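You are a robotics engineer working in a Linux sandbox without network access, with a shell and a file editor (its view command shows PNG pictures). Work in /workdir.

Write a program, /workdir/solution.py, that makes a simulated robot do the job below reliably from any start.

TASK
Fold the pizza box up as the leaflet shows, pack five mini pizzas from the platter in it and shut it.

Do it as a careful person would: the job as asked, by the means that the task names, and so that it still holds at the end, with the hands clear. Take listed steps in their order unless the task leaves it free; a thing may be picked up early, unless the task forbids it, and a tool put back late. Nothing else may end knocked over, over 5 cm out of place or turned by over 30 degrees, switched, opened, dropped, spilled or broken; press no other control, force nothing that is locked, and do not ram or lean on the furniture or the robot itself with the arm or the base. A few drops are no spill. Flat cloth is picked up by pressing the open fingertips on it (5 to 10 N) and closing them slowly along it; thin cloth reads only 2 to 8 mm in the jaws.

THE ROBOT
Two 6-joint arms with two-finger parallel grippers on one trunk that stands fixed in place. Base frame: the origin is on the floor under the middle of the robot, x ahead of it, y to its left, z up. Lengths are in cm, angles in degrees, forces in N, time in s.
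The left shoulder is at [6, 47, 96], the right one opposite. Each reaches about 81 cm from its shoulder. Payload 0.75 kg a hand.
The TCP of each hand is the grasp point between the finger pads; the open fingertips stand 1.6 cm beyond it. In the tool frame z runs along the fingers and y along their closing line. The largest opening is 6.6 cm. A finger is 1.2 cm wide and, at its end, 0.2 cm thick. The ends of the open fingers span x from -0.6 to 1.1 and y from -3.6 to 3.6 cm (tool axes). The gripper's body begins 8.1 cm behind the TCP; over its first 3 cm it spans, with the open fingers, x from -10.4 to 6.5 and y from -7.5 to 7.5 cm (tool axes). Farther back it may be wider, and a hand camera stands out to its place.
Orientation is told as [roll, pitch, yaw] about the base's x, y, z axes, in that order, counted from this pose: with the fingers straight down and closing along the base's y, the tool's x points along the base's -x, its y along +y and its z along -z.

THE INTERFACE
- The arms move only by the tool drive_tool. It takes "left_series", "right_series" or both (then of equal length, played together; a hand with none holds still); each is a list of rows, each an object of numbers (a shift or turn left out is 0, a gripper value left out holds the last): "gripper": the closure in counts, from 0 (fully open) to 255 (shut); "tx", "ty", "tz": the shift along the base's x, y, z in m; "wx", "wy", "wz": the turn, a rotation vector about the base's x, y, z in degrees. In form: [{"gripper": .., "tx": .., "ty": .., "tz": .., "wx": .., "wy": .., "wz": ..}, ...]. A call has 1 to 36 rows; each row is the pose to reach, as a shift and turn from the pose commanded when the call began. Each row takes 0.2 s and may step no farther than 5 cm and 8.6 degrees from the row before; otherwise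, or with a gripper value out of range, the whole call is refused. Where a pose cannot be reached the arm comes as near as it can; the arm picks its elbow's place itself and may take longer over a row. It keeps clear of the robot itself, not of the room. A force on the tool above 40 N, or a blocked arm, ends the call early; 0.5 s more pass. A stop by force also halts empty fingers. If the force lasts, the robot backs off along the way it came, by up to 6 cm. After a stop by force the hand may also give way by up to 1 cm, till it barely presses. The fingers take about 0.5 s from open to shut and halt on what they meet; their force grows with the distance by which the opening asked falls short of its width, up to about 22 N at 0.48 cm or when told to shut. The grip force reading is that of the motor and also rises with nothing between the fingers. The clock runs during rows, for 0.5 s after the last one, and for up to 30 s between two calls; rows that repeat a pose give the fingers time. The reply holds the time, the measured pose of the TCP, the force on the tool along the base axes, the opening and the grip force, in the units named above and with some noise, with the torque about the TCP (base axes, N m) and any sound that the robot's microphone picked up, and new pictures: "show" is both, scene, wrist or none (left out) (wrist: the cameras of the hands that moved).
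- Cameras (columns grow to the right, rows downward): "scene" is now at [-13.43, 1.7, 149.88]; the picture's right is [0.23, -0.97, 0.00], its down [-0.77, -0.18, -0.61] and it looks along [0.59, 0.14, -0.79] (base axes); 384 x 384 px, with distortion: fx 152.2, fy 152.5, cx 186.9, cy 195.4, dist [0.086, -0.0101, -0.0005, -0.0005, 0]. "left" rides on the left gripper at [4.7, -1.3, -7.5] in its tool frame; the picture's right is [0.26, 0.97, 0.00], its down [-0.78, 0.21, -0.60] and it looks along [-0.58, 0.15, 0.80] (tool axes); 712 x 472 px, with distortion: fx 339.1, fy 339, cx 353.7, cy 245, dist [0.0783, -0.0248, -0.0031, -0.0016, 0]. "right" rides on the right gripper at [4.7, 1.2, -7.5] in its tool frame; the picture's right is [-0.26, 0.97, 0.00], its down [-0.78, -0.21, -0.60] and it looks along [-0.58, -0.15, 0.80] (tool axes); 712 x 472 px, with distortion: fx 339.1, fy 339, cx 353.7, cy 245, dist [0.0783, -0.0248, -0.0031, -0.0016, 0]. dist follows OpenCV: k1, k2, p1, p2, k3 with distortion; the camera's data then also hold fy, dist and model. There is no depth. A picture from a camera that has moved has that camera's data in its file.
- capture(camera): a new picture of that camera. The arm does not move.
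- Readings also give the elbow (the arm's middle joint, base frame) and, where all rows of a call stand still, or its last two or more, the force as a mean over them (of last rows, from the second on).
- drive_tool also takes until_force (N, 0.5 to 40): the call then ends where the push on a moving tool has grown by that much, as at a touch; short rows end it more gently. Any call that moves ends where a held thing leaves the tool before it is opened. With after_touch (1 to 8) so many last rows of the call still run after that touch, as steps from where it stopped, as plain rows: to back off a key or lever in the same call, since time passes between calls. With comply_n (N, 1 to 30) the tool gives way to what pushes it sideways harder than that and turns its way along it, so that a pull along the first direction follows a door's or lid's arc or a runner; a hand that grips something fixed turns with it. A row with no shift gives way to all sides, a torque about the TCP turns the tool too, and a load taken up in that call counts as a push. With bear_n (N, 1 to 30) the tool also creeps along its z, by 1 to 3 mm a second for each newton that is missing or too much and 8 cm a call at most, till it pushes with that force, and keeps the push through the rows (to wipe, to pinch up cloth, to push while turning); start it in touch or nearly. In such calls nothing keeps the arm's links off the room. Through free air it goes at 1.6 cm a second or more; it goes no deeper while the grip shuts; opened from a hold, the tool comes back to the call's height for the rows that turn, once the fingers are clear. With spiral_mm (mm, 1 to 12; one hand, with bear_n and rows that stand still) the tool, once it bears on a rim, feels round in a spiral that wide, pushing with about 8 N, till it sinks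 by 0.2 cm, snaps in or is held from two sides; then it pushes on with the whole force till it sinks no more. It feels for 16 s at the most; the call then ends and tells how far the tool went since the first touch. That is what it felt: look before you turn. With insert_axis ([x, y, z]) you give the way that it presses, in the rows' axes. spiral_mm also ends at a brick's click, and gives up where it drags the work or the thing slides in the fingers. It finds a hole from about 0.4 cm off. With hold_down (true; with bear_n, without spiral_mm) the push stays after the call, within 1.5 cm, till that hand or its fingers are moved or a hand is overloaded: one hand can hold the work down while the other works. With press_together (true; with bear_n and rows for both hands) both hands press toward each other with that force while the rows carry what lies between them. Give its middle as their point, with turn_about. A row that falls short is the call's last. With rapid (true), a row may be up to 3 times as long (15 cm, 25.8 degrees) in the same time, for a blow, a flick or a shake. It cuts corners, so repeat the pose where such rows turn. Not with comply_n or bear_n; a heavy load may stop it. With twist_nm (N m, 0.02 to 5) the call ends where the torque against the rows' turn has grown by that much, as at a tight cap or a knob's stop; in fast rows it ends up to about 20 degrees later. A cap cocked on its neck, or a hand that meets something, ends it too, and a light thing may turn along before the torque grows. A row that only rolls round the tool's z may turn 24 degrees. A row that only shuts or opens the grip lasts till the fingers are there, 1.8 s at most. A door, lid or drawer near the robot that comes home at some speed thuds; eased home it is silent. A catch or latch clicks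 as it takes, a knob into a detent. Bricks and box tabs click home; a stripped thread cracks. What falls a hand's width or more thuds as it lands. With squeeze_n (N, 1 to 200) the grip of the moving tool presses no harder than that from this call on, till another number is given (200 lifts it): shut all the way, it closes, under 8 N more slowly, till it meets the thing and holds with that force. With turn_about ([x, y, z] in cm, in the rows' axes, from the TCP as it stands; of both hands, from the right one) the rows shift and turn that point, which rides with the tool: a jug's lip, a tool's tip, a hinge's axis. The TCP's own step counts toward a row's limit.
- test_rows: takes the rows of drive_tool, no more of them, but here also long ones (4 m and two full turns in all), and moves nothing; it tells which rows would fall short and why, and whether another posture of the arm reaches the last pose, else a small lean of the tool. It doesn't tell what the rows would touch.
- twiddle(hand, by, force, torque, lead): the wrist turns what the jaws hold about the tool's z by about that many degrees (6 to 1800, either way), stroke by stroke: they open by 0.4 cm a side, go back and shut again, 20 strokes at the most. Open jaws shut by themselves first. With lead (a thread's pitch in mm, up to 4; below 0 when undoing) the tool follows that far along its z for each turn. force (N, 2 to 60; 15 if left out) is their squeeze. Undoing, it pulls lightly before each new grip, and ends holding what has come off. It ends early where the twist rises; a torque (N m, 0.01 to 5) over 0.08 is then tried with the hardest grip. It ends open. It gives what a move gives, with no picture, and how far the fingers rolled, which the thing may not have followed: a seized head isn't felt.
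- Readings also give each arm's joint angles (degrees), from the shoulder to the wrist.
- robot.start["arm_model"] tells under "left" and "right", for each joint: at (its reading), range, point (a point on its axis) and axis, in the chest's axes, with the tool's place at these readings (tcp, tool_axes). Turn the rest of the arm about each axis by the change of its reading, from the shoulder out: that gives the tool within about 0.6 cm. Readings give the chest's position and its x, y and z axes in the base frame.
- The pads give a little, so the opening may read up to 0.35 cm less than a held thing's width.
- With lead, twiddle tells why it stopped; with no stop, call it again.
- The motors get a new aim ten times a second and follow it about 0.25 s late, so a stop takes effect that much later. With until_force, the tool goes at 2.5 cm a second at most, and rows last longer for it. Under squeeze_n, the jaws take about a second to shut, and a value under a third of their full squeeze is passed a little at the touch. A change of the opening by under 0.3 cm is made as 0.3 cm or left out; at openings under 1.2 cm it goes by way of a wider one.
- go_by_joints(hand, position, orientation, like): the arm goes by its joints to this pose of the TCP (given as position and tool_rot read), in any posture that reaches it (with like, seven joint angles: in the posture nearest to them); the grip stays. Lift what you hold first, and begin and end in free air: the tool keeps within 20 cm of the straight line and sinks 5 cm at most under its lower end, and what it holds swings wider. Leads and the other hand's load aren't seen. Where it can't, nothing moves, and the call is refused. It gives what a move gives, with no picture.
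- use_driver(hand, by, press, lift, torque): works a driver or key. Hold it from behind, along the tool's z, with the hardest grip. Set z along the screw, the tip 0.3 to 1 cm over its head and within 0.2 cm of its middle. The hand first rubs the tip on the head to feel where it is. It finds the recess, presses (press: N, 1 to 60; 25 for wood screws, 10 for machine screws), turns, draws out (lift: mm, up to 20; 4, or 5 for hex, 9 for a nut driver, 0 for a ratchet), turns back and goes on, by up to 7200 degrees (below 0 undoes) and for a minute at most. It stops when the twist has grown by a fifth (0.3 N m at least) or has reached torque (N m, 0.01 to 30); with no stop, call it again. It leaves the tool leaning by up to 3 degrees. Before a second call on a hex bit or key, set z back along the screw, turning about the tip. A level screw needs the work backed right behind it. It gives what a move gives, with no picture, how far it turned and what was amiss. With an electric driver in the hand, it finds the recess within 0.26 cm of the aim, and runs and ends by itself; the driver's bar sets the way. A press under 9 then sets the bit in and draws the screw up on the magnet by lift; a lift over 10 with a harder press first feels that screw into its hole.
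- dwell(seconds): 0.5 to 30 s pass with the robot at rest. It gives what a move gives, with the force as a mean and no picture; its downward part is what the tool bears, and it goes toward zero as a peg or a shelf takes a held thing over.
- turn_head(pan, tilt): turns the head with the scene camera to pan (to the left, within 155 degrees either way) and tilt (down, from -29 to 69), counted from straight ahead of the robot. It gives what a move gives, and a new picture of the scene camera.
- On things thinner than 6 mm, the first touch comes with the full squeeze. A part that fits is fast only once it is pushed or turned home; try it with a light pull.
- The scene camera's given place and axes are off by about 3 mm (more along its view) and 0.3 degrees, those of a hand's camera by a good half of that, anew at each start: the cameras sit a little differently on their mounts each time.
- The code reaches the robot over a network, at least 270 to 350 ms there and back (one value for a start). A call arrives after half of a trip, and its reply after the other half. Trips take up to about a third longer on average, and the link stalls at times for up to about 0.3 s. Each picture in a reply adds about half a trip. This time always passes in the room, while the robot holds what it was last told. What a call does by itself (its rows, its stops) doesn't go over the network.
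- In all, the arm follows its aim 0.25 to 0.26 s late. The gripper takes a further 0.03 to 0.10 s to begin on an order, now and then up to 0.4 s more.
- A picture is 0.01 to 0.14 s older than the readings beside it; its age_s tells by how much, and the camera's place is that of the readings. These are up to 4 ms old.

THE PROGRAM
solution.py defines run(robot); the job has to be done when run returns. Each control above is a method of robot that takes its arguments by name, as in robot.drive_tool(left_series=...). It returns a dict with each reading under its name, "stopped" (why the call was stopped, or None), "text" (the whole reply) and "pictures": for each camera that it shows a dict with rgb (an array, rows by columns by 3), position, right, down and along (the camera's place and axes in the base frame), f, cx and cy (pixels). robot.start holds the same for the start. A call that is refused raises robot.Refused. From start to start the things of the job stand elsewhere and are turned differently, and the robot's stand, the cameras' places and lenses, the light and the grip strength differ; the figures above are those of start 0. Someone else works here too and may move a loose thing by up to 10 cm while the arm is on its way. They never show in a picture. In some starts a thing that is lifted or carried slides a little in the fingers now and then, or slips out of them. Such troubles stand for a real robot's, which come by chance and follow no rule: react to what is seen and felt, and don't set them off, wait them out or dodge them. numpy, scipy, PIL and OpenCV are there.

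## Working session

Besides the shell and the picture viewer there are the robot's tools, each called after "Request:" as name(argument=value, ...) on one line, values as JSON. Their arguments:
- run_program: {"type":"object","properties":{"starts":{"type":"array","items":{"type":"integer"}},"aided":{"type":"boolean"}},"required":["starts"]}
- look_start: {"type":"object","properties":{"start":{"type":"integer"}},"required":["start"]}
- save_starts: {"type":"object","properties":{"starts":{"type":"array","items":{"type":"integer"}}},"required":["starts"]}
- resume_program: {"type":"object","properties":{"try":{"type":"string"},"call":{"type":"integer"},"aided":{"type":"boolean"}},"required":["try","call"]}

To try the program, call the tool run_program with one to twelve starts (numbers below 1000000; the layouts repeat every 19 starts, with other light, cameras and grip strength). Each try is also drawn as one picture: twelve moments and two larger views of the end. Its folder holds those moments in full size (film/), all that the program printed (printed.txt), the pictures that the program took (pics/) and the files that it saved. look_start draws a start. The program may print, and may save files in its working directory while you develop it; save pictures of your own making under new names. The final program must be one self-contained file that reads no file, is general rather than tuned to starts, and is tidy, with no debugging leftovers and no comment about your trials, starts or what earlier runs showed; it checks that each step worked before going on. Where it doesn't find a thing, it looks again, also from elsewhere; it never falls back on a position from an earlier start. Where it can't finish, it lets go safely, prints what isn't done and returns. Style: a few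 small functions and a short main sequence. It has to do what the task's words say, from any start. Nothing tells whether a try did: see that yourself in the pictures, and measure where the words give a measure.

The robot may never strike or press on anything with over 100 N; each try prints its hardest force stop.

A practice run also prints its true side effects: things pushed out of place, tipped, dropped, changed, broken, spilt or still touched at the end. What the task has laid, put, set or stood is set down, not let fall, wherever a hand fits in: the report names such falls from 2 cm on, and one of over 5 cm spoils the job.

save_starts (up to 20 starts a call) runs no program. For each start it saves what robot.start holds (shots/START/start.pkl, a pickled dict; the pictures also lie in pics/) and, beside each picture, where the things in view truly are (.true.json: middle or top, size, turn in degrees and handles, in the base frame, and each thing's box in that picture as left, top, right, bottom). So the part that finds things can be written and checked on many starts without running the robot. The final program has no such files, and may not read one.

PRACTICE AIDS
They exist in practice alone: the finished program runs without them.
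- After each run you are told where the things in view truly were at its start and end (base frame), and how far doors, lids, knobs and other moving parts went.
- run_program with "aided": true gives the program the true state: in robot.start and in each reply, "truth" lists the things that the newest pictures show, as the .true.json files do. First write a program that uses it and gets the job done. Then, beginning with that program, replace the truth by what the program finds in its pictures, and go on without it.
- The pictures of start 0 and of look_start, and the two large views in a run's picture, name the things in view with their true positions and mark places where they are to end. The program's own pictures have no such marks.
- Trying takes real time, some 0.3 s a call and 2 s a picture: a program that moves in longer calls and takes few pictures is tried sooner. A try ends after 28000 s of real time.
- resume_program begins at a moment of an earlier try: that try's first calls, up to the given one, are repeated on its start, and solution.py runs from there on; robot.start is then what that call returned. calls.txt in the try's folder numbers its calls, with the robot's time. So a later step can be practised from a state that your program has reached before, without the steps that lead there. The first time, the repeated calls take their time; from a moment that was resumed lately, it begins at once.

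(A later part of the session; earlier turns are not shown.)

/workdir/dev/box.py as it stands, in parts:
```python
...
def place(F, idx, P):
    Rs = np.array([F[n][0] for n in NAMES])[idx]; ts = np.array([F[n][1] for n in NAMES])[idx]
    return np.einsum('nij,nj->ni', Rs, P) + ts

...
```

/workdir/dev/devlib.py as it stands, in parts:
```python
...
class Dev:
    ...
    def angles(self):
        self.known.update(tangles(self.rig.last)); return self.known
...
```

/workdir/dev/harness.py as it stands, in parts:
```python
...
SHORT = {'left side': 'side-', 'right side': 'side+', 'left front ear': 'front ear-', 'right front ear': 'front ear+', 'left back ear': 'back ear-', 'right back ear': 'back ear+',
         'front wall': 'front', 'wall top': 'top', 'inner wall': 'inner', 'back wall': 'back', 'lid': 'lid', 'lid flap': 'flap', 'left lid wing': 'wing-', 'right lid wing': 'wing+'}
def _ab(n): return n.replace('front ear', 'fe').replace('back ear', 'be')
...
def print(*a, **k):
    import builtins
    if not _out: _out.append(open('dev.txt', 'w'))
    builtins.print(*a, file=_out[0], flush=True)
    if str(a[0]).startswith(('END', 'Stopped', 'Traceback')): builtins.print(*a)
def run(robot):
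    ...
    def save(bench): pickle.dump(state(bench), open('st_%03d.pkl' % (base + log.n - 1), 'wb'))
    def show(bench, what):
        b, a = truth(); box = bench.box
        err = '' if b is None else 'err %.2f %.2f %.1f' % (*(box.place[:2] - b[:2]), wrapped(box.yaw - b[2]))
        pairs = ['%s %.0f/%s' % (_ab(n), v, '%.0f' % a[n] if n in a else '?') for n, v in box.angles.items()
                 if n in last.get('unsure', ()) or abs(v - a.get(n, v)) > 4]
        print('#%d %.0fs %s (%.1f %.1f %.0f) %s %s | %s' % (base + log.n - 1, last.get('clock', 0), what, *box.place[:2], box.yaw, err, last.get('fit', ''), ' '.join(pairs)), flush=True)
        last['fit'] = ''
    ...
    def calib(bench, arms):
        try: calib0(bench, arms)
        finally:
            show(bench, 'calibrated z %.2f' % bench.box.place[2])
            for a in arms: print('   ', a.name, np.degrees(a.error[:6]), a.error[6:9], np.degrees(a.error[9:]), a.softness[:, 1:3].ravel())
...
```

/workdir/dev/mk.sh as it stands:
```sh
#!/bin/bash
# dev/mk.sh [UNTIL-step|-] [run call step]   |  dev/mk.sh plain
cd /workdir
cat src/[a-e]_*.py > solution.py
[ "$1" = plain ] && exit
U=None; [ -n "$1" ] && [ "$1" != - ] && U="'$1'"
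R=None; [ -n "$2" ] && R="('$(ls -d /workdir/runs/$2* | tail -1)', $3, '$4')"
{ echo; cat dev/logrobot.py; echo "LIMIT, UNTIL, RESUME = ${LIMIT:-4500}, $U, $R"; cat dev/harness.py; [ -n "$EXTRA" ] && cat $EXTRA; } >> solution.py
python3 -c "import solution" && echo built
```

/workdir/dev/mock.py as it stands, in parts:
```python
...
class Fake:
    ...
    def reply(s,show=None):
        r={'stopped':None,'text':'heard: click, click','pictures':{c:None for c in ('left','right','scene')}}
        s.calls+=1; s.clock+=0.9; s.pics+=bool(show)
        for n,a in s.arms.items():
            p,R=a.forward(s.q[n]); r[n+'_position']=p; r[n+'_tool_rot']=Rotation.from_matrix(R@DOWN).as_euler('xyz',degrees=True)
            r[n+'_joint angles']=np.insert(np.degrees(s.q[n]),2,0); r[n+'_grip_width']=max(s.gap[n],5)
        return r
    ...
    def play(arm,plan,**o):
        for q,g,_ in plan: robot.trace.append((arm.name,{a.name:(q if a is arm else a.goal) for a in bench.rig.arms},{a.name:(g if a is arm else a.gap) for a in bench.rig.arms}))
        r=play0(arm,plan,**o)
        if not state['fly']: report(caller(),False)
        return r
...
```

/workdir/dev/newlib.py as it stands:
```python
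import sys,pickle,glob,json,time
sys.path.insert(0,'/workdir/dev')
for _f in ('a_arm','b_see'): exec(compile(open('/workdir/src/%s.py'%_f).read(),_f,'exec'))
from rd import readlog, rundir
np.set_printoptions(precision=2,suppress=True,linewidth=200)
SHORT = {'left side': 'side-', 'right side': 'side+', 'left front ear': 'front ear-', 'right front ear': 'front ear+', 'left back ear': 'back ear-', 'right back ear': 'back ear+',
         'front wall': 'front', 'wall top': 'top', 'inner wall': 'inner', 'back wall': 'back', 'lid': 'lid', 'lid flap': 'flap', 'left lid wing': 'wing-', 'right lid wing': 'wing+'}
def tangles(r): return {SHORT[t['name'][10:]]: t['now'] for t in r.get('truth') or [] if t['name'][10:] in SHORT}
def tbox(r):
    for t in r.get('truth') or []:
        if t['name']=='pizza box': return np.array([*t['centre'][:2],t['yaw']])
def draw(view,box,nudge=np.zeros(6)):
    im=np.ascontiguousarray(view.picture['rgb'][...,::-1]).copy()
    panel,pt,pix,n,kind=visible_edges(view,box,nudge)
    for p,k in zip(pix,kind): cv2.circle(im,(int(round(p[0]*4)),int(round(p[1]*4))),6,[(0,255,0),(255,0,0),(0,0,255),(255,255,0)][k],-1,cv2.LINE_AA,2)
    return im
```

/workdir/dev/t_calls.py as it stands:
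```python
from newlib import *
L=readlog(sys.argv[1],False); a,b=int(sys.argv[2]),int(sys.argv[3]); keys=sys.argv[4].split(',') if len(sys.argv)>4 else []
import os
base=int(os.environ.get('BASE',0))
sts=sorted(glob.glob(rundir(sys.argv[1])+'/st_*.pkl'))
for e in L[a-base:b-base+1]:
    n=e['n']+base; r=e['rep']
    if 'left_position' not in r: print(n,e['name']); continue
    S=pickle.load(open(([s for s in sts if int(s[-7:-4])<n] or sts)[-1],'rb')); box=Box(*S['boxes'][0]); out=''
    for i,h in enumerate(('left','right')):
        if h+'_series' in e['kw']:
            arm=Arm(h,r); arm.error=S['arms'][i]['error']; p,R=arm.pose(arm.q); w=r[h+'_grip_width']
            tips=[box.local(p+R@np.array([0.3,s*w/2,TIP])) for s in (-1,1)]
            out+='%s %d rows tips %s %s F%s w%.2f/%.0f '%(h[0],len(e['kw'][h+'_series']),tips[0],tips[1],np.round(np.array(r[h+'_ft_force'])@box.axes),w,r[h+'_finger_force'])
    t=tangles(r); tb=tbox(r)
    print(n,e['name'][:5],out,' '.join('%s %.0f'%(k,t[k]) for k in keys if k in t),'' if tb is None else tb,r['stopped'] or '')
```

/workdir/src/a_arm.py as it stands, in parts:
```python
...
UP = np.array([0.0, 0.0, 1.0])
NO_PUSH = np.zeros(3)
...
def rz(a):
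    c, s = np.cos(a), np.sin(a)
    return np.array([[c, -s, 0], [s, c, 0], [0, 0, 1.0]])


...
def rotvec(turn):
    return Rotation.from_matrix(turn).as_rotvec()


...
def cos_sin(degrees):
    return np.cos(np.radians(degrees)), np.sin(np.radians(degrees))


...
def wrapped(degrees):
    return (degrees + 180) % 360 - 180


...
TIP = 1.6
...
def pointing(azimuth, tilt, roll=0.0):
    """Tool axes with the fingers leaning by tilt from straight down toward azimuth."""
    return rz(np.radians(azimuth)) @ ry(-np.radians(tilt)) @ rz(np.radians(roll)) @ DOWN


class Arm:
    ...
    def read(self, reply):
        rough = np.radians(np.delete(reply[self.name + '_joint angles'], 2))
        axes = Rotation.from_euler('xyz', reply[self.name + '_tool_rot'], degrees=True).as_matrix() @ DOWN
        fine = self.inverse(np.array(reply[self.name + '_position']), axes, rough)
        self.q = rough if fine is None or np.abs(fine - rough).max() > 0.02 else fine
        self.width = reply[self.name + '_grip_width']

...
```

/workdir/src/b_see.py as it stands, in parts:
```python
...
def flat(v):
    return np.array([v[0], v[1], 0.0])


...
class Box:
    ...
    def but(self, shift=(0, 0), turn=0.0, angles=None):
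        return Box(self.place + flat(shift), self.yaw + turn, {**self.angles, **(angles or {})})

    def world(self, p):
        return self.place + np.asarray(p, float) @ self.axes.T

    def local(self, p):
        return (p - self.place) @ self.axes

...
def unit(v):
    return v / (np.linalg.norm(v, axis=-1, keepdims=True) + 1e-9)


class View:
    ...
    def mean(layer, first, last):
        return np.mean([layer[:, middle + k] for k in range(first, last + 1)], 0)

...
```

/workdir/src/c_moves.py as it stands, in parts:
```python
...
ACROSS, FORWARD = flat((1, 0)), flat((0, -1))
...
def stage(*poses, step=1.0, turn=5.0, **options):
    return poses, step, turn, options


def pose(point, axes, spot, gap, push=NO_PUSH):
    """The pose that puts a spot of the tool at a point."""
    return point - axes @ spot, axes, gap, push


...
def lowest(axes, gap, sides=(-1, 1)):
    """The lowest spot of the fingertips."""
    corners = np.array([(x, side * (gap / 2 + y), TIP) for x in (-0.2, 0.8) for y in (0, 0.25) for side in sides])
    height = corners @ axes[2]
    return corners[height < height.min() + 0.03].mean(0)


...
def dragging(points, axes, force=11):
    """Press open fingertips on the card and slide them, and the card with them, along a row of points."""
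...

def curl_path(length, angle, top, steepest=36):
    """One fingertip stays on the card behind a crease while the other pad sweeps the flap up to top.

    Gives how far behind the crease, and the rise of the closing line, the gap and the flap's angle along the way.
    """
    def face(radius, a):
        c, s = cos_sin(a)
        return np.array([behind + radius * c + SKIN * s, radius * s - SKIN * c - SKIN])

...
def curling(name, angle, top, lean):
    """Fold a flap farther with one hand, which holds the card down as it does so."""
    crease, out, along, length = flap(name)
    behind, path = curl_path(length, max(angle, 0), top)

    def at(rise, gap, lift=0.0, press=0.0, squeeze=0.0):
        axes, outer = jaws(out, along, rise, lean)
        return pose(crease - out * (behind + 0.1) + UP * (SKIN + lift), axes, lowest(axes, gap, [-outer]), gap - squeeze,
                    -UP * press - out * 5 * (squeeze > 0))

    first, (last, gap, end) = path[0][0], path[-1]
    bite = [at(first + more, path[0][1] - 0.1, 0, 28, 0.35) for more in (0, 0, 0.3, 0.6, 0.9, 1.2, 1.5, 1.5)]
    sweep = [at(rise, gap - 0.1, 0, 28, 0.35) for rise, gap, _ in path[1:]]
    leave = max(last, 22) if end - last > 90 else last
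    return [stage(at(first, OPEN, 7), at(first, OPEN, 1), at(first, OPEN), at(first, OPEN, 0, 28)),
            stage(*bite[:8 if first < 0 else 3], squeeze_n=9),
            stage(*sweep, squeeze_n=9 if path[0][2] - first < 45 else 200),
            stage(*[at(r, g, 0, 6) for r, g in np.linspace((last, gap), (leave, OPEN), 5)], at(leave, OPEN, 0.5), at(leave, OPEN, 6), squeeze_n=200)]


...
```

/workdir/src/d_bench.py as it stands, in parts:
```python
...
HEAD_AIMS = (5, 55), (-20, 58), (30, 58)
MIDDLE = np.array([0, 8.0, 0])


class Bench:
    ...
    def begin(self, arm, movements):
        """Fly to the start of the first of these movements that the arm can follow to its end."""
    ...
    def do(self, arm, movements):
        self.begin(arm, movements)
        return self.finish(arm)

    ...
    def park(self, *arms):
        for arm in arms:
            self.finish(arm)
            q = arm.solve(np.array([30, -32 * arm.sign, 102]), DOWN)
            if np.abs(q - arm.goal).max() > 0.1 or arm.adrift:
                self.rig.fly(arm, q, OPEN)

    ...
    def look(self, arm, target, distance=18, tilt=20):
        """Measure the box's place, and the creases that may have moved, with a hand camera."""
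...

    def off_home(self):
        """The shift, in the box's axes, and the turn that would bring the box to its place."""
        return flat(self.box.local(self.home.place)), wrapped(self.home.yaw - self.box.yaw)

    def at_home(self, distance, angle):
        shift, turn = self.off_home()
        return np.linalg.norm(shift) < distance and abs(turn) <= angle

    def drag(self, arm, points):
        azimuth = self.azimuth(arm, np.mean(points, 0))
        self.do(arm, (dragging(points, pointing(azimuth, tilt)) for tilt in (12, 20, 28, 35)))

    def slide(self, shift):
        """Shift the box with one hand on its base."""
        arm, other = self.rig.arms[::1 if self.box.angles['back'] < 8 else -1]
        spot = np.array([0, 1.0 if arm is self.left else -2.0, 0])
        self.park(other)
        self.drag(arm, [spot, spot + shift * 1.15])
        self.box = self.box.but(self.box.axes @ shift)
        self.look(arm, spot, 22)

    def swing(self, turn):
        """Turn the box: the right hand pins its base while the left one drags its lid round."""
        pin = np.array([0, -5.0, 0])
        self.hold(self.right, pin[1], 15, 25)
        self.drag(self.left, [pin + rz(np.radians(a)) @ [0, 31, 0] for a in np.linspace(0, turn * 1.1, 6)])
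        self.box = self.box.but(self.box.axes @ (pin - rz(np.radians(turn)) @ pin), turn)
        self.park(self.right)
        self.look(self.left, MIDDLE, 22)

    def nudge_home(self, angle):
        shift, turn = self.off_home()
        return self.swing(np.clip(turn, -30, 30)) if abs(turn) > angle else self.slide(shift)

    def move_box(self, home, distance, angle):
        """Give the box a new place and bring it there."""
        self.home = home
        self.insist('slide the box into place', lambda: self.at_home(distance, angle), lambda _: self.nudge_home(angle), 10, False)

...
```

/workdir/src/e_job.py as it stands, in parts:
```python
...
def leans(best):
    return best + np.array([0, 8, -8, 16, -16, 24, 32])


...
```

```bash
cd /workdir/dev; python3 t_calls.py 039_start12 39 66 top,inner,side-,side+ | grep -v " 1 rows" | sed 's/drive//' | cut -c1-150
```

```text
39  r 12 rows tips [  0.36 -20.66   7.25] [  0.34 -14.08   7.52] F[-4. -4.  1.] w6.59/0  top 0 inner 0 side- 0 side+ 0 [41.4  5.5  0. ] 
40  r 12 rows tips [  0.47 -20.7    0.28] [  0.48 -14.12   0.57] F[ 3.  3. 29.] w6.59/0  top 0 inner 0 side- 0 side+ 0 [41.4  5.5  0. ] 
41  r 8 rows tips [  0.39 -20.22   0.39] [  0.45 -14.21   0.55] F[-1. -8. 24.] w6.01/4  top 1 inner 0 side- 0 side+ 0 [41.4  5.4  0. ] 
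42  r 10 rows tips [  0.34 -18.8    3.83] [  0.43 -14.13   0.65] F[ -4. -12.  26.] w5.66/8  top 24 inner 21 side- 0 side+ 0 [41.4  5.4  0. ] 
43  r 14 rows tips [  0.43 -19.54  10.55] [  0.42 -14.18   6.79] F[ 1.  2. -3.] w6.55/0  top 6 inner 4 side- 0 side+ 0 [41.4  5.5  0. ] 
44  r 13 rows tips [ -3.05 -23.57  14.78] [ -7.76 -19.01  14.76] F[ 5.  5. -2.] w6.55/0  top 6 inner 4 side- 0 [41.4  5.5  0. ] 
46  r 9 rows tips [-12.41 -41.21  26.25] [-12.35 -34.67  26.27] F[5. 3. 0.] w6.55/0  inner 4 [41.4  5.5  0. ] 
47  l 16 rows tips [-15.05   4.56   7.2 ] [-8.46  4.57  7.45] F[-3.  6.  1.] w6.59/0  top 6 side- 0 side+ 0 [41.4  5.5  0. ] 
48  l 12 rows tips [-15.06   4.62  -0.  ] [-8.47  4.51  0.3 ] F[ 2. -4. 24.] w6.59/0  top 6 side- 0 side+ 0 [41.4  5.5  0. ] 
49  l 8 rows tips [-14.48   4.67   0.15] [-8.51  4.52  0.3 ] F[-5. -1. 21.] w5.97/7  top 6 side- 2 side+ 0 [41.4  5.5  0. ] 
50  l 8 rows tips [-13.43   4.67   3.  ] [-8.45  4.53  0.33] F[-7.  0. 22.] w5.66/6  top 6 side- 39 side+ 0 [41.4  5.5  0. ] 
51  l 14 rows tips [-14.11   4.5    9.59] [-8.35  4.53  6.4 ] F[ 1. -1. -5.] w6.59/0  top 6 side- 14 side+ 0 [41.5  5.5  0. ] 
52  l 10 rows tips [-16.84   9.44  14.71] [-11.44  13.21  14.7 ] F[ 4. -5. -1.] w6.59/0  side- 14 [41.5  5.5  0. ] 
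54  l 11 rows tips [8.4  6.71 7.32] [14.98  6.76  7.04] F[-9.  4.  1.] w6.59/0  side+ 0 [41.5  5.5  0. ] 
55  l 12 rows tips [8.37 6.99 0.38] [14.84  6.91  0.1 ] F[ 1. -0. 28.] w6.47/0  side- 14 side+ 0 [41.5  5.5  0. ] 
56  l 8 rows tips [8.52 6.97 0.35] [14.53  6.93  0.23] F[13. -3. 27.] w6.01/7  side- 14 side+ 1 [41.6  5.5  0. ] 
57  l 8 rows tips [8.42 6.95 0.42] [13.21  7.01  2.95] F[ 2.  4. 33.] w5.42/0  side- 14 side+ 0 [41.6  5.5  0. ] 
58  l 14 rows tips [8.35 6.68 6.49] [14.11  6.66  9.69] F[-0. -0. -4.] w6.59/0  side- 14 side+ 0 [41.6  5.4  0. ] 
59  l 10 rows tips [ 1.45  9.02 14.76] [ 5.48 14.23 14.76] F[ 6. -5. -3.] w6.59/0  side- 14 side+ 0 [41.6  5.4  0. ] 
61  l 10 rows tips [8.45 6.69 7.54] [15.04  6.66  7.26] F[-8.  5.  0.] w6.59/0  side+ 0 [41.6  5.4  0. ] 
62  l 12 rows tips [8.37 6.88 0.38] [14.87  6.8   0.1 ] F[ 1. -1. 26.] w6.51/0  side- 14 side+ 0 [41.6  5.4  0. ] 
63  l 8 rows tips [8.51 6.87 0.35] [14.48  6.84  0.19] F[12. -2. 28.] w5.97/7  side- 14 side+ 1 [41.7  5.4  0. ] 
64  l 8 rows tips [8.35 6.85 0.44] [13.    6.9   2.91] F[ 2.  2. 32.] w5.26/0  side- 14 side+ 0 [41.7  5.4  0. ] 
65  l 14 rows tips [8.33 6.59 6.52] [14.1   6.57  9.72] F[ 1.  0. -5.] w6.59/0  side- 14 side+ 0 [41.7  5.4  0. ] 
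66  l 10 rows tips [ 1.51  9.11 14.78] [ 5.51 14.34 14.77] F[ 6. -5. -2.] w6.59/0  side- 14 side+ 0 [41.7  5.4  0. ] 
```

```bash
cd /workdir; cat > dev/x_lib.py <<'EOF'
def probe(bench, arm, what, keys, reply):
    T = reply.get('truth') or []; a = {SHORT[t['name'][10:]]: t['now'] for t in T if t['name'][10:] in SHORT}
    b = [np.array([*t['centre'][:2], t['yaw']]) for t in T if t['name'] == 'pizza box']
    p, R = arm.pose(arm.q); w = arm.width; pg, Rg = arm.pose(arm.goal)
    tips = [bench.box.local(p + R @ np.array([0.3, s * w / 2, TIP])) for s in (-1, 1)]
    print(what, *tips, 'e', (p + R[:, 2] * TIP - pg - Rg[:, 2] * TIP) @ bench.box.axes, np.round(np.degrees(rotvec(R @ Rg.T)) @ bench.box.axes, 1), 'F', np.round(np.array(reply[arm.name + '_ft_force']) @ bench.box.axes),
          'w %.2f/%.2f/%.0f' % (w, arm.gap, reply[arm.name + '_finger_force']), ' '.join('%s %.1f' % (_ab(k), a[k]) for k in keys if k in a), *b)
def stepwise(bench, arm, keys, chunk, stages=None):
    k = 0
    while bench.todo[arm]:
        plan, options = bench.todo[arm].pop(0)
        n = chunk if stages is None or k in stages else len(plan)
        for i in range(0, len(plan), n):
            probe(bench, arm, '%d.%d' % (k, i), keys, bench.rig.play(arm, plan[i:i + n], **options))
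        k += 1
EOF
cat dev/x_lib.py > tmp/x.py; cat >> tmp/x.py <<'EOF'
def raise_sides(bench):
    bench.begin(bench.left, (curling('side+', 0, 40, lean) for lean in leans(20)))
    bench.robot.capture(camera='left')
    stepwise(bench, bench.left, ['side+'], 1, [2])
STEPS = [raise_sides]
EOF
EXTRA=tmp/x.py dev/mk.sh - 039_start12 53 raise_sides
```

```text
built
```

Request:
resume_program(try="039_start12", call=53, aided=true)

```text
start 12: the program ran to its end; ended at 170 s after 15 calls; force stops 0; side effects: none; picture: runs/040_start12/film.png
truly, at the start (base frame, cm): pizza box middle [40.1, 6.6, 74.1], turned -1.0 degrees; mini pizza middle [35.9, -25.5, 76.0], turned -84.0 degrees; pizza box inside top [40.1, 6.8, 74.3], turned -1.0 degrees; mini pizza middle [43.7, -29.0, 76.0], turned 136.0 degrees; mini pizza middle [28.6, -31.5, 76.0], turned -14.0 degrees; mini pizza middle [44.2, -38.4, 76.0], turned 66.0 degrees; mini pizza middle [36.4, -35.0, 76.0], turned -154.0 degrees; pizza box left front ear middle [27.9, -5.9, 74.1], turned to -0.0 degrees (shut 90.0, open 0.0); pizza box left side middle [28.1, 6.8, 74.1], turned to 0.0 degrees (shut 90.0, open 0.0); pizza box front wall middle [39.9, -6.0, 74.1], turned to -0.0 degrees (shut 90.0, open 0.0); pizza box wall top middle [39.9, -8.7, 74.1], turned to -0.0 degrees (shut 90.0, open 0.0); pizza box inner wall middle [39.9, -11.4, 74.1], turned to 0.0 degrees (shut 90.0, open 0.0); pizza box left back ear middle [28.3, 19.3, 74.1], turned to 0.0 degrees (shut 90.0, open 0.0); pizza box right front ear middle [52.0, -6.3, 74.1], turned to -0.0 degrees (shut 90.0, open 0.0); pizza box back wall middle [40.3, 19.2, 74.1], turned to -0.0 degrees (shut 90.0, open 0.0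); pizza box right side middle [52.2, 6.4, 74.1], turned to 0.0 degrees (shut 90.0, open 0.0)
truly, at the end (base frame, cm): pizza box middle [41.6, 5.5, 74.2], turned 0.0 degrees; mini pizza middle [35.9, -25.5, 76.0], turned -84.0 degrees; pizza box inside top [41.6, 5.6, 74.3], turned 0.0 degrees; mini pizza middle [43.7, -29.0, 76.0], turned 136.0 degrees; mini pizza middle [28.6, -31.5, 76.0], turned -14.0 degrees; mini pizza middle [44.2, -38.4, 76.0], turned 66.0 degrees; mini pizza middle [36.4, -35.0, 76.0], turned -154.0 degrees; pizza box left lid wing middle [30.4, 30.4, 74.2], turned to 0.0 degrees (shut 90.0, open 0.0); platter middle [38.1, -31.1, 74.6], turned 66.0 degrees; pizza box lid middle [41.5, 30.1, 74.2], turned to -0.0 degrees (shut 90.0, open 0.0); pizza box left back ear middle [29.6, 18.0, 74.7], turned to 0.0 degrees (shut 90.0, open 0.0); pizza box lid flap middle [41.5, 41.7, 74.1], turned to -0.0 degrees (shut 90.0, open 0.0); pizza box back wall middle [41.5, 18.1, 74.2], turned to 0.0 degrees (shut 90.0, open 0.0); pizza box right lid wing middle [52.6, 30.4, 74.2], turned to 0.0 degrees (shut 90.0, open 0.0); pizza box inner wall middle [41.6, -12.5, 74.6], turned to 4.4 degrees (shut 90.0, open 0.0); pizza box left front ear middle [29.6, -7.3, 74.7], turned to 0.0 degrees (shut 90.0, open 0.0)
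truly, parts that move: pizza box left front ear turns from 90 (shut) to 0 (open) degrees: -0 at the start, -0 to -0 on the way, 0 at the end; pizza box left side turns from 90 (shut) to 0 (open) degrees: 0 at the start, 0 to 38.8 on the way, 14.2 at the end; pizza box front wall turns from 90 (shut) to 0 (open) degrees: -0 at the start, -0.1 to -0 on the way, 0 at the end; pizza box wall top turns from 90 (shut) to 0 (open) degrees: -0 at the start, -0 to 23.9 on the way, 5.8 at the end; pizza box inner wall turns from 90 (shut) to 0 (open) degrees: 0 at the start, 0 to 21.4 on the way, 4.4 at the end; pizza box left back ear turns from 90 (shut) to 0 (open) degrees: 0 at the start, 0 to 0 on the way, 0 at the end; pizza box right front ear turns from 90 (shut) to 0 (open) degrees: -0 at the start, -0 to -0 on the way, 0 at the end; pizza box back wall turns from 90 (shut) to 0 (open) degrees: -0 at the start, -0 to -0 on the way, 0 at the end
END [41.6  5.5  0. ] wing- 0 lid -0 be- 0 flap -0 back 0 wing+ 0 inner 4 fe- 0
```

```bash
cd /workdir; cat runs/040*/dev.txt
```

```text
== raise_sides at #53
0.0 [8.36 6.86 0.38] [14.9   6.78  0.12] e [-0.    0.29 -0.07] [ 0.6 -0.2 -0.7] F [-5.  2. 21.] w 6.55/6.60/0 side+ 0.0 [41.5  5.5  0. ]
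1.0 [8.47 6.85 0.34] [14.48  6.81  0.2 ] e [ 0.12  0.29 -0.15] [ 0.6  0.4 -0.4] F [13. -3. 27.] w 6.01/5.71/5 side+ 1.1 [41.6  5.5  0. ]
2.0 [8.41 6.85 0.37] [14.42  6.81  0.47] e [ 0.07  0.3  -0.13] [ 0.2  0.4 -0.4] F [12. -3. 26.] w 6.01/5.70/5 side+ 4.0 [41.6  5.5  0. ]
2.1 [8.39 6.86 0.37] [14.37  6.84  0.87] e [ 0.07  0.32 -0.15] [ 0.3  0.5 -0.2] F [10. -2. 28.] w 6.01/5.68/6 side+ 8.9 [41.6  5.5  0. ]
2.2 [8.39 6.85 0.36] [14.29  6.85  1.24] e [-0.04  0.32 -0.19] [0.4 0.7 0. ] F [ 8.  1. 29.] w 5.97/5.65/6 side+ 13.2 [41.5  5.5  0. ]
2.3 [8.39 6.85 0.38] [13.8   6.89  1.56] e [-0.21  0.34 -0.23] [0.3 0.9 0.6] F [ 4.  2. 31.] w 5.54/5.61/0 side+ 0.0 [41.5  5.5  0. ]
2.4 [8.38 6.83 0.4 ] [13.71  6.88  1.91] e [-0.17  0.32 -0.25] [0.2 1.3 0.6] F [ 4.  3. 32.] w 5.54/5.57/0 side+ 0.0 [41.5  5.5  0. ]
2.5 [8.32 6.83 0.41] [13.5   6.88  2.27] e [-0.2   0.33 -0.27] [0.1 1.3 0.6] F [ 2.  3. 33.] w 5.50/5.52/0 side+ 0.0 [41.6  5.5  0. ]
2.6 [8.35 6.81 0.42] [13.3   6.85  2.63] e [-0.15  0.3  -0.27] [0.5 1.1 0.7] F [ 3.  3. 31.] w 5.42/5.46/0 side+ 0.0 [41.6  5.5  0. ]
2.7 [8.33 6.79 0.43] [13.08  6.82  2.96] e [-0.14  0.27 -0.28] [0.6 1.2 0.7] F [ 2.  2. 34.] w 5.38/5.40/0 side+ 0.0 [41.6  5.5  0. ]
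3.0 [8.39 6.74 6.51] [14.03  6.75  9.63] e [-0.01  0.21 -0.11] [0.4 0.2 0.3] F [ 0. -0. -5.] w 6.44/6.60/0 side+ 0.0 [41.6  5.5  0. ]
END [41.6  5.5  0. ] wing- 0 lid -0 be- 0 flap -0 back 0 wing+ 0 inner 4 fe- 0
```

```bash
cd /workdir; python3 - <<'EOF'
p='src/c_moves.py'; s=open(p).read()
s=s.replace("path[0][1] - 0.1, 0, 28, 0.35)","path[0][1] - 0.1, 0, 28, 0.55)")
s=s.replace("sweep = [at(rise, gap - 0.1, 0, 28, 0.35) for","sweep = [at(rise, gap - 0.1, 0, 28, 0.55 if a - rise < 45 else 0.35) for")
s=s.replace("for rise, gap, _ in path[1:]]","for rise, gap, a in path[1:]]")
s=s.replace("else 3], squeeze_n=9)","else 3], squeeze_n=11)").replace("squeeze_n=9 if path[0][2]","squeeze_n=11 if path[0][2]")
s=s.replace('''def curl_path(''','''def shoving(points, axes):
    """Slide shut fingertips over the table along a row of points, pushing the card's edge ahead of them."""
    def at(point, lift, push=NO_PUSH):
        return pose(point + UP * lift, axes, lowest(axes, 0), 0, push)

    first, last = points[0], points[-1]
    slide = [at(b, 0, 6 * (0.7 * unit(b - a) - UP)) for a, b in zip(points, points[1:])]
    return [stage(at(first, 8), at(first, 0.7), at(first, 0), at(first, 0, -UP * 6)),
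            stage(*slide, *slide[-1:] * 2, at(last, 0), at(last - unit(last - points[-2]) * 0.7, 0.5), at(last, 8), step=1.2)]


def curl_path(''')
open(p,'w').write(s)
p='src/d_bench.py'; s=open(p).read()
old=s[s.index('    def off_home('):s.index('    def move_box(')]
new='''    def off_home(self):
        """The shift, in the box's axes, and the turn that would bring the box to its place."""
        return flat(self.box.local(self.home.world(MIDDLE)) - MIDDLE), wrapped(self.home.yaw - self.box.yaw)

    def at_home(self, distance, angle):
        shift, turn = self.off_home()
        return np.linalg.norm(shift) <= distance and abs(turn) <= angle

    def slide(self, shift):
        """Shift the box with a hand that presses on its base."""
        arm, other = self.rig.arms[::1 if self.box.angles['back'] < 8 else -1]
        spot = np.array([0, 1.0 if arm is self.left else -2.0, 0])
        azimuth = self.azimuth(arm, spot + shift / 2)
        self.park(other)
        self.do(arm, (dragging([spot, spot + shift * 1.15], pointing(azimuth, tilt)) for tilt in (12, 20, 28, 35)))
        self.box = self.box.but(self.box.axes @ shift)
        self.look(arm, spot, 22)

    def swing(self, turn):
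        """Turn the box by shoving the edge of a wing sideways."""
        side = np.sign(turn)
        edge = np.array([side * (9.6 + 3.95 * max(cos_sin(self.box.angles['wing' + '-+'[int(side > 0)]])[0], 0)), 28, 0])
        points = [edge + ACROSS * side * 2.5] + [PIVOT + rz(np.radians(a)) @ (edge - PIVOT) for a in np.linspace(0, turn, 5)]
        azimuth = self.azimuth(self.left, np.mean(points, 0))
        self.park(self.right)
        self.do(self.left, (shoving(points, pointing(azimuth, tilt)) for tilt in (5, 15, 25)))
        self.box = self.box.but(self.box.axes @ (PIVOT - rz(np.radians(turn)) @ PIVOT), turn)
        self.look(self.left, MIDDLE, 22)

    def nudge_home(self, angle):
        shift, turn = self.off_home()
        return self.swing(np.clip(turn, -16, 16)) if abs(turn) > angle and np.linalg.norm(shift) < 6 else self.slide(shift)

'''
s=s.replace(old,new)
s=s.replace("MIDDLE = np.array([0, 8.0, 0])\n","MIDDLE, PIVOT = np.array([0, 8.0, 0]), np.array([0, -12.0, 0])\n")
open(p,'w').write(s)
p='dev/harness.py'; s=open(p).read()
s=s.replace("            show(bench, 'calibrated z %.2f' % bench.box.place[2])","            show(bench, 'calibrated z %.2f' % bench.box.place[2]); save(bench)")
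open(p,'w').write(s)
EOF
timeout 300 python3 dev/mock.py 1 2 3 4 5 6 9 11 13 14 18 2>&1 | grep -v "choice\|shut/once\|^start" | cut -c1-150 | head -40; dev/mk.sh - 039_start12 53 raise_sides
```

```text
1 done calls 301 clock 845 pics 48 
2 done calls 312 clock 878 pics 50 
3 done calls 301 clock 840 pics 48 
4 done calls 306 clock 864 pics 49 
5 done calls 301 clock 844 pics 48 
6 done calls 307 clock 861 pics 49 
  right one_more/pack_one            rows   7 hands  59.0 box  23.0 side-/8        low  9.2 deck  1.2 q5   10..  26 q3>156 DECK 
  right one_more/pack_one            rows   6 hands  60.5 box  23.0 side-/8        low  9.2 deck  1.2 q5   10..  10 q3>158 DECK 
9 done calls 312 clock 886 pics 50 
11 done calls 296 clock 837 pics 47 
  left  fly nudge_home/swing         rows   9 hands  46.5 box   8.1 wing-/5        low  8.0 deck -0.5 q5   35..  76 q3>117 DECK 
  left  nudge_home/swing             rows  11 hands  50.5 box   8.4 wing-/4        low  8.0 deck -2.3 q5    9..  35 q3>154 DECK 
  left  nudge_home/swing             rows  26 hands  53.4 box   7.7 wing-/10       low  8.0 deck -2.3 q5   10..  36 q3>142 DECK 
13 done calls 301 clock 845 pics 48 
14 done calls 301 clock 845 pics 48 
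18 done calls 306 clock 867 pics 49 
built
```

Request:
resume_program(try="039_start12", call=53, aided=true)

```text
start 12: the program ran to its end; ended at 730 s after 218 calls; force stops 2, the hardest at 40 N; side effects: none; picture: runs/041_start12/film.png
truly, at the start (base frame, cm): pizza box middle [40.1, 6.6, 74.1], turned -1.0 degrees; mini pizza middle [35.9, -25.5, 76.0], turned -84.0 degrees; pizza box inside top [40.1, 6.8, 74.3], turned -1.0 degrees; mini pizza middle [43.7, -29.0, 76.0], turned 136.0 degrees; mini pizza middle [28.6, -31.5, 76.0], turned -14.0 degrees; mini pizza middle [44.2, -38.4, 76.0], turned 66.0 degrees; mini pizza middle [36.4, -35.0, 76.0], turned -154.0 degrees; pizza box left front ear middle [27.9, -5.9, 74.1], turned to -0.0 degrees (shut 90.0, open 0.0); pizza box left side middle [28.1, 6.8, 74.1], turned to 0.0 degrees (shut 90.0, open 0.0); pizza box front wall middle [39.9, -6.0, 74.1], turned to -0.0 degrees (shut 90.0, open 0.0); pizza box wall top middle [39.9, -8.7, 74.1], turned to -0.0 degrees (shut 90.0, open 0.0); pizza box inner wall middle [39.9, -11.4, 74.1], turned to 0.0 degrees (shut 90.0, open 0.0); pizza box left back ear middle [28.3, 19.3, 74.1], turned to 0.0 degrees (shut 90.0, open 0.0); pizza box right front ear middle [52.0, -6.3, 74.1], turned to -0.0 degrees (shut 90.0, open 0.0); pizza box back wall middle [40.3, 19.2, 74.1], turned to -0.0 degrees (shut 90.0, open 0.0); pizza box right side middle [52.2, 6.4, 74.1], turned to 0.0 degrees (shut 90.0, open 0.0)
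truly, at the end (base frame, cm): pizza box middle [41.0, 8.5, 74.2], turned 4.0 degrees; mini pizza middle [35.9, -25.5, 76.0], turned -84.0 degrees; pizza box inside top [41.0, 8.7, 74.3], turned 4.0 degrees; mini pizza middle [43.7, -29.0, 76.0], turned 136.0 degrees; mini pizza middle [28.6, -31.5, 76.0], turned -14.0 degrees; mini pizza middle [44.2, -38.4, 76.0], turned 66.0 degrees; mini pizza middle [36.4, -35.0, 76.0], turned -154.0 degrees; pizza box left lid wing middle [28.3, 32.7, 74.2], turned to 0.1 degrees (shut 90.0, open 0.0); pizza box lid middle [39.4, 33.1, 74.1], turned to 0.0 degrees (shut 90.0, open 0.0); platter middle [38.1, -31.1, 74.6], turned 66.0 degrees; pizza box back wall middle [40.2, 21.0, 74.2], turned to -0.0 degrees (shut 90.0, open 0.0); pizza box lid flap middle [38.7, 44.6, 74.2], turned to 0.0 degrees (shut 90.0, open 0.0); pizza box right back ear middle [48.2, 18.7, 77.3], turned to 92.6 degrees (shut 90.0, open 0.0); pizza box right lid wing middle [50.4, 34.1, 74.2], turned to 0.0 degrees (shut 90.0, open 0.0); pizza box left side middle [30.7, 7.8, 76.5], turned to 75.3 degrees (shut 90.0, open 0.0); pizza box wall top middle [41.8, -4.6, 78.3], turned to 34.9 degrees (shut 90.0, open 0.0)
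truly, parts that move: pizza box left front ear turns from 90 (shut) to 0 (open) degrees: -0 at the start, -22 to 142.5 on the way, 76.5 at the end; pizza box left side turns from 90 (shut) to 0 (open) degrees: 0 at the start, 0 to 145.4 on the way, 75.3 at the end; pizza box front wall turns from 90 (shut) to 0 (open) degrees: -0 at the start, -0 to 90.8 on the way, 52.3 at the end; pizza box wall top turns from 90 (shut) to 0 (open) degrees: -0 at the start, -0 to 69.8 on the way, 34.9 at the end; pizza box inner wall turns from 90 (shut) to 0 (open) degrees: 0 at the start, 0 to 119.1 on the way, 57.1 at the end; pizza box left back ear turns from 90 (shut) to 0 (open) degrees: 0 at the start, -22 to 171.1 on the way, 89.8 at the end; pizza box right front ear turns from 90 (shut) to 0 (open) degrees: -0 at the start, -4.2 to 139 on the way, 73.5 at the end; pizza box back wall turns from 90 (shut) to 0 (open) degrees: -0 at the start, -0 to 0.1 on the way, -0 at the end
Stopped: could not roll the front wall. Not done: roll front, raise lid, pack, shut.
END [41.   8.5  4. ] wing- 0 be- 90 lid 0 back -0 flap 0 be+ 93 wing+ 0 side- 75
```

```bash
cd /workdir; cut -c1-180 runs/041*/dev.txt
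```

```text
== raise_sides at #53
#62 165s once (41.7 6.1 1) err 0.22 0.57 0.6 [53 0.34][97 0.71] | side+ 1/1
#71 188s once (41.9 6.0 1) err 0.15 0.61 0.6 [55 0.33][103 0.73] | side+ 1/1
#78 208s once (41.9 6.0 1) err 0.06 0.51 0.8 [56 0.62] | side+ 2/2
#87 230s once (41.9 6.1 1) err 0.11 0.57 0.8 [51 0.33][95 0.81] | side+ 12/12
#95 254s push_over (42.0 6.1 1) err 0.25 0.53 1.0 [78 0.45] | inner 0/4 side- 75/75
#101 272s push_over (41.9 6.2 3) err 0.39 0.52 0.8 [41 0.66] | inner 0/4 side+ 75/71 fe+ -7/-1 be+ -7/-1
== tuck_ears at #101
#107 290s tuck (41.9 6.3 3) err 0.38 0.59 0.7 [54 0.56] | inner 0/4 side+ 75/71 fe+ -7/-1 be+ 93/93
#115 309s tuck (41.6 6.3 2) err 0.02 0.64 0.1 [70 0.29][127 0.58] | inner 0/4 be- 95/90 fe+ -7/-1
#128 345s tuck (41.7 6.3 2) err 0.13 0.57 0.4 [88 0.19][106 0.51] | fe- 67/74 be- 95/90
#134 362s tuck (41.9 6.3 2) err 0.26 0.64 -0.1 [50 0.51] | fe- 67/74 be- 95/90 fe+ 75/72
== raise_front at #134
#144 388s push_over (41.5 6.3 2) err -0.06 0.60 0.1 [46 0.08][28 0.02][95 0.45] | front 40/37 inner 0/7 fe- 67/74 be- 95/90 side+ 74/67
== roll_front at #144
#161 444s roll (41.3 6.4 2) err -0.07 0.51 0.0 [43 0.01][110 0.72] | front 48/52 top 54/39 inner 50/64 side- 79/77 fe- 74/77 be- 95/90 side+ 76/77 fe+ 74/78
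  #172 stopped in row 16 (right hand): the force on the tool passed its limit at 40 N (the readings are from after the stop); the commanded pose is now the measured one
Trying again to roll the front wall: stopped in row 16 (right hand): the force on the tool passed its limit at 40 N (the readings are from after the stop); the commanded pose is no
#179 444s search (42.0 6.5 2) err 0.90 0.10 0.0  | front 48/? top 54/? inner 50/? side- 79/76 fe- 74/? be- 95/90 side+ 76/? fe+ 74/?
#181 511s roll_front (41.1 7.0 3) err -0.05 0.58 0.8 [94 0.54] | front 60/? top 46/? inner 47/63 side- 78/76 fe- 80/? be- 95/90 side+ 76/76 fe+ 82/?
  #191 stopped in row 5 (right hand): the force on the tool passed its limit at 40 N (the readings are from after the stop); the commanded pose is now the measured one
Trying again to roll the front wall: stopped in row 5 (right hand): the force on the tool passed its limit at 40 N (the readings are from after the stop); the commanded pose is now
#198 511s search (42.0 8.5 3) err 1.00 0.00 -1.2  | front 60/? top 46/? inner 47/? side- 78/75 fe- 80/? be- 95/90 side+ 76/? fe+ 82/?
#200 564s roll_front (41.0 9.0 4) err 0.00 0.53 0.2 [88 0.71] | front 51/? top 53/? inner 43/57 side- 76/75 fe- 82/? be- 95/90 side+ 72/71 fe+ 78/?
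  #203  left hand out of reach, approached as far as the arm can: row 9 (row 9: the arm would meet the robot's body; short by 0.
#207 582s swing (41.0 9.0 4) err -0.01 0.52 0.1 [93 0.66] | be- 95/90
  #209  left hand out of reach, approached as far as the arm can: row 9 (row 9: the arm would meet the robot's body; short by 0.
#213 596s swing (41.0 9.0 4) err -0.01 0.51 0.1 [93 0.63] | be- 95/90
  #215  left hand out of reach, approached as far as the arm can: row 9 (row 9: the arm would meet the robot's body; short by 0.
#219 610s swing (41.0 9.0 4) err -0.03 0.54 0.1 [93 0.66] | be- 95/90
  #221  left hand out of reach, approached as far as the arm can: row 9 (row 9: the arm would meet the robot's body; short by 0.
#225 624s swing (41.0 9.0 4) err -0.01 0.52 0.1 [92 0.65] | be- 95/90
  #227  left hand out of reach, approached as far as the arm can: row 9 (row 9: the arm would meet the robot's body; short by 0.
#231 639s swing (41.0 9.0 4) err -0.00 0.50 0.2 [94 0.68] | be- 95/90
  #233  left hand out of reach, approached as far as the arm can: row 9 (row 9: the arm would meet the robot's body; short by 0.
#237 653s swing (41.0 9.0 4) err -0.00 0.53 0.1 [94 0.67] | be- 95/90
  #239  left hand out of reach, approached as far as the arm can: row 9 (row 9: the arm would meet the robot's body; short by 0.
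#243 668s swing (41.0 9.0 4) err -0.04 0.52 0.1 [92 0.61] | be- 95/90
  #245  left hand out of reach, approached as far as the arm can: row 9 (row 9: the arm would meet the robot's body; short by 0.
#249 682s swing (41.0 9.0 4) err -0.03 0.52 0.1 [91 0.58] | be- 95/90
  #251  left hand out of reach, approached as far as the arm can: row 9 (row 9: the arm would meet the robot's body; short by 0.
#255 696s swing (41.0 9.0 4) err -0.05 0.51 0.1 [90 0.58] | be- 95/90
  #257  left hand out of reach, approached as far as the arm can: row 9 (row 9: the arm would meet the robot's body; short by 0.
#261 710s swing (41.0 9.0 4) err -0.01 0.53 0.1 [90 0.61] | be- 95/90
Trying again to roll the front wall: could not slide the box into place
#265 710s search (42.0 8.0 4) err 1.00 -0.50 0.1  | be- 95/90
#267 722s roll_front (41.0 9.0 4) err 0.01 0.53 0.1 [84 0.63] | inner 43/57 fe- 81/76 be- 95/90
Stopped: could not roll the front wall. Not done: roll front, raise lid, pack, shut.
END [41.   8.5  4. ] wing- 0 be- 90 lid 0 back -0 flap 0 be+ 93 wing+ 0 side- 75
```

```bash
cd /workdir
cd dev; BASE=53 python3 t_calls.py 041_start12 145 159 front,top,inner,side-,side+,"front ear-","front ear+" | sed 's/drive//; s/front ear/fe/g' | cut -c1-190; grep -n "def roll\|def seat\|def grasp_side\|def roof" -A26 prim.py | sed -n 1,110p
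```

```text
145  l 8 rows tips [0.21 4.62 8.32] [0.21 4.62 8.32] F[-0. -0. -5.] w0.00/16  front 37 inner 7 side- 71 side+ 67 fe- 74 fe+ 72 [41.6  5.7  2. ] 
146  l 7 rows tips [7.94 4.19 7.66] [12.96  4.19  7.91] F[-7.  4.  1.] w5.03/0  front 37 top 8 inner 7 side+ 67 fe- 74 fe+ 72 [41.6  5.7  2. ] 
147  l 14 rows tips [9.82 4.14 1.62] [10.05  4.14  1.64] F[-4.  3. 10.] w0.23/23  front 31 top 8 inner 7 side- 71 side+ 91 fe+ 87 [41.7  5.8  1. ] 
148  r 12 rows tips [  0.41 -22.27   6.85] [  0.39 -18.37   8.81] F[-0. -0.  2.] w4.37/0  front 31 top 8 inner 7 side+ 91 fe- 74 fe+ 87 [41.7  5.8  1. ] 
149  r 17 rows tips [  0.49 -14.57   7.3 ] [  0.51 -10.66   9.26] F[-6. -7.  1.] w4.37/0  front 78 top 12 inner 10 side+ 92 fe- 85 fe+ 89 [41.7  5.8  1. ] 
150  r 11 rows tips [  0.06 -10.32   3.99] [ 0.   -6.05  6.17] F[-7. -8.  9.] w4.80/0  front 91 top 59 inner 20 side- 79 side+ 92 fe- 113 fe+ 90 [41.7  5.8  1. ] 
151  l 9 rows tips [7.93 4.13 8.28] [12.91  4.15  8.56] F[ 1.  0. -4.] w4.99/0  front 91 top 60 inner 20 side- 80 side+ 92 fe- 114 fe+ 90 [41.7  5.9  1. ] 
152  l 8 rows tips [-13.06   4.08   8.31] [-8.08  4.08  8.04] F[ 4. -5. -3.] w4.99/0  front 91 top 61 inner 20 side- 80 side+ 91 fe- 114 fe+ 90 [41.7  5.9  1. ] 
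153  l 14 rows tips [-9.89  4.13  1.3 ] [-9.69  4.13  1.29] F[-4.  3.  9.] w0.20/23  front 90 top 62 inner 18 side- 92 side+ 88 fe- 105 fe+ 90 [41.4  6.1  2. ] 
154  r 6 rows tips [  0.31 -10.43   1.87] [ 0.31 -6.58  2.88] F[-7. -4.  5.] w3.98/1  front 90 top 70 inner 67 side- 92 side+ 88 fe- 90 fe+ 90 [41.4  6.1  2. ] 
155  r 31 rows tips [ 0.41 -9.84  2.49] [ 0.41 -9.02  2.5 ] F[ 8. 12. -4.] w0.82/23  front 90 top 60 inner 119 side- 92 side+ 88 fe- 90 fe+ 90 [41.4  6.   2. ] 
156  r 16 rows tips [ 0.32 -9.95  1.8 ] [ 0.32 -9.05  1.81] F[ 2.  4. 14.] w0.90/9  front 90 top 64 inner 116 side- 92 side+ 88 fe- 90 fe+ 90 [41.4  6.   2. ] 
157  r 12 rows tips [  0.37 -11.01   8.15] [ 0.35 -7.97  8.16] F[ 1.  1. -4.] w3.04/0  front 52 top 40 inner 64 side- 92 side+ 78 fe- 89 fe+ 78 [41.3  5.9  2. ] 
158  l 9 rows tips [-12.92   4.07   8.35] [-7.93  4.07  8.09] F[-1.  0. -5.] w4.99/0  front 52 top 39 inner 64 side- 77 side+ 77 fe- 77 fe+ 78 [41.4  5.9  2. ] 
159  l 19 rows tips [-11.05  22.78  26.22] [-10.8   29.37  26.23] F[ 5. -4. -0.] w6.59/0  front 52 top 39 inner 64 side- 77 side+ 77 fe- 77 fe+ 78 [41.4  5.9  2. ] 
48:def roll(D, a, gamma, way, beta=27, u=0.0, approach=True, fmax=24):
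49-    box = D.upd(); A = D.angles(); al0, ps0 = A.get('front', 0), A.get('top', 0) + A.get('inner', 0)
50-    def pose(al, ps, beta, off=0.0, dz=0.0, gap=None, f=0.0):
51-        top = min(max(ps / 2, ps - 12), 90); Rf, tf = frames(dict(front=al, top=top, inner=ps - top))['inner']
52-        p = Rf @ np.array([u, -19.2, -0.15 - off]) + tf; R, k = orient(box, (0, -1), (1, 0), -beta, gamma); a.side = -k
53-        o = wall_frame((0, -1), al)[1]
54-        g = np.clip((0.25 - (p - [0, -10.16, 0.15]) @ o) / np.sin(np.radians(al + beta)), 4.4 if ps < 91 else 0, 6.6) if gap is None else gap
55-        return put(box, p + UP * dz, R, padtip(g, -k, gamma), g) + Fb(box, Rf[:, 2] * f)
56-    if approach:
57-        D.fly({a: pose(al0, ps0, beta, 1.8, 4)[:3]}, 'above')
58-        D.go(a, [pose(al0, ps0, beta, 1.8), pose(al0, ps0, beta, 0.5)] + [pose(al, ps0, beta, 0.4, f=2) for al in np.linspace(al0, way[0][0], 4)], 'wall up')
59-    for al, ps, b in way:
60-        D.go(a, [pose(al, ps, b, np.interp(ps, [0, 100], [0.3, 0]), f=5 if ps < 140 else 0)], 'roll %d %d' % (al, ps), 0.6)
61-        if a.force[2] > fmax: return False
62-    if ps < 180: return True
63-    p = pose(90, 180, 0, gap=1.0)
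64-    D.go(a, [p[:2] + (0.0,)] * 4, 'squeeze')
65-    D.go(a, [p[:2] + (3.0,)] * 3, 'open')
66-    D.go(a, [(p[0] + UP * 7, p[1], 3.0)], 'up', 1.5, show='both')
67-    return True
68-
69-def grasp(D, a, s, v, gamma, th=93, press=6):
70-    box = D.upd(); R, k = orient(box, (s, 0), (0, -1), th - 90, gamma); a.side = 0
71-    P = lambda du, z, g, f=0: put(box, [s * (9.65 + du), v, z], R, np.array([0.3, 0, 1.6]), g) + Fb(box, [0, 0, -f])
72-    D.fly({a: P(0.8, 8, 5.0)[:3]}, 'above')
73-    D.go(a, [P(0.8, 1.3, 5.0), P(0.4, 1.3, 3.0), P(0.1, 1.3, 1.5), P(-0.05, 1.3, 0.0), P(-0.05, 1.3, 0.0), P(-0.05, 1.3, 0.0), P(-0.05, 1.3, 0.0, press)], 'grasp')
74-def ungrasp(D, a, s):
```

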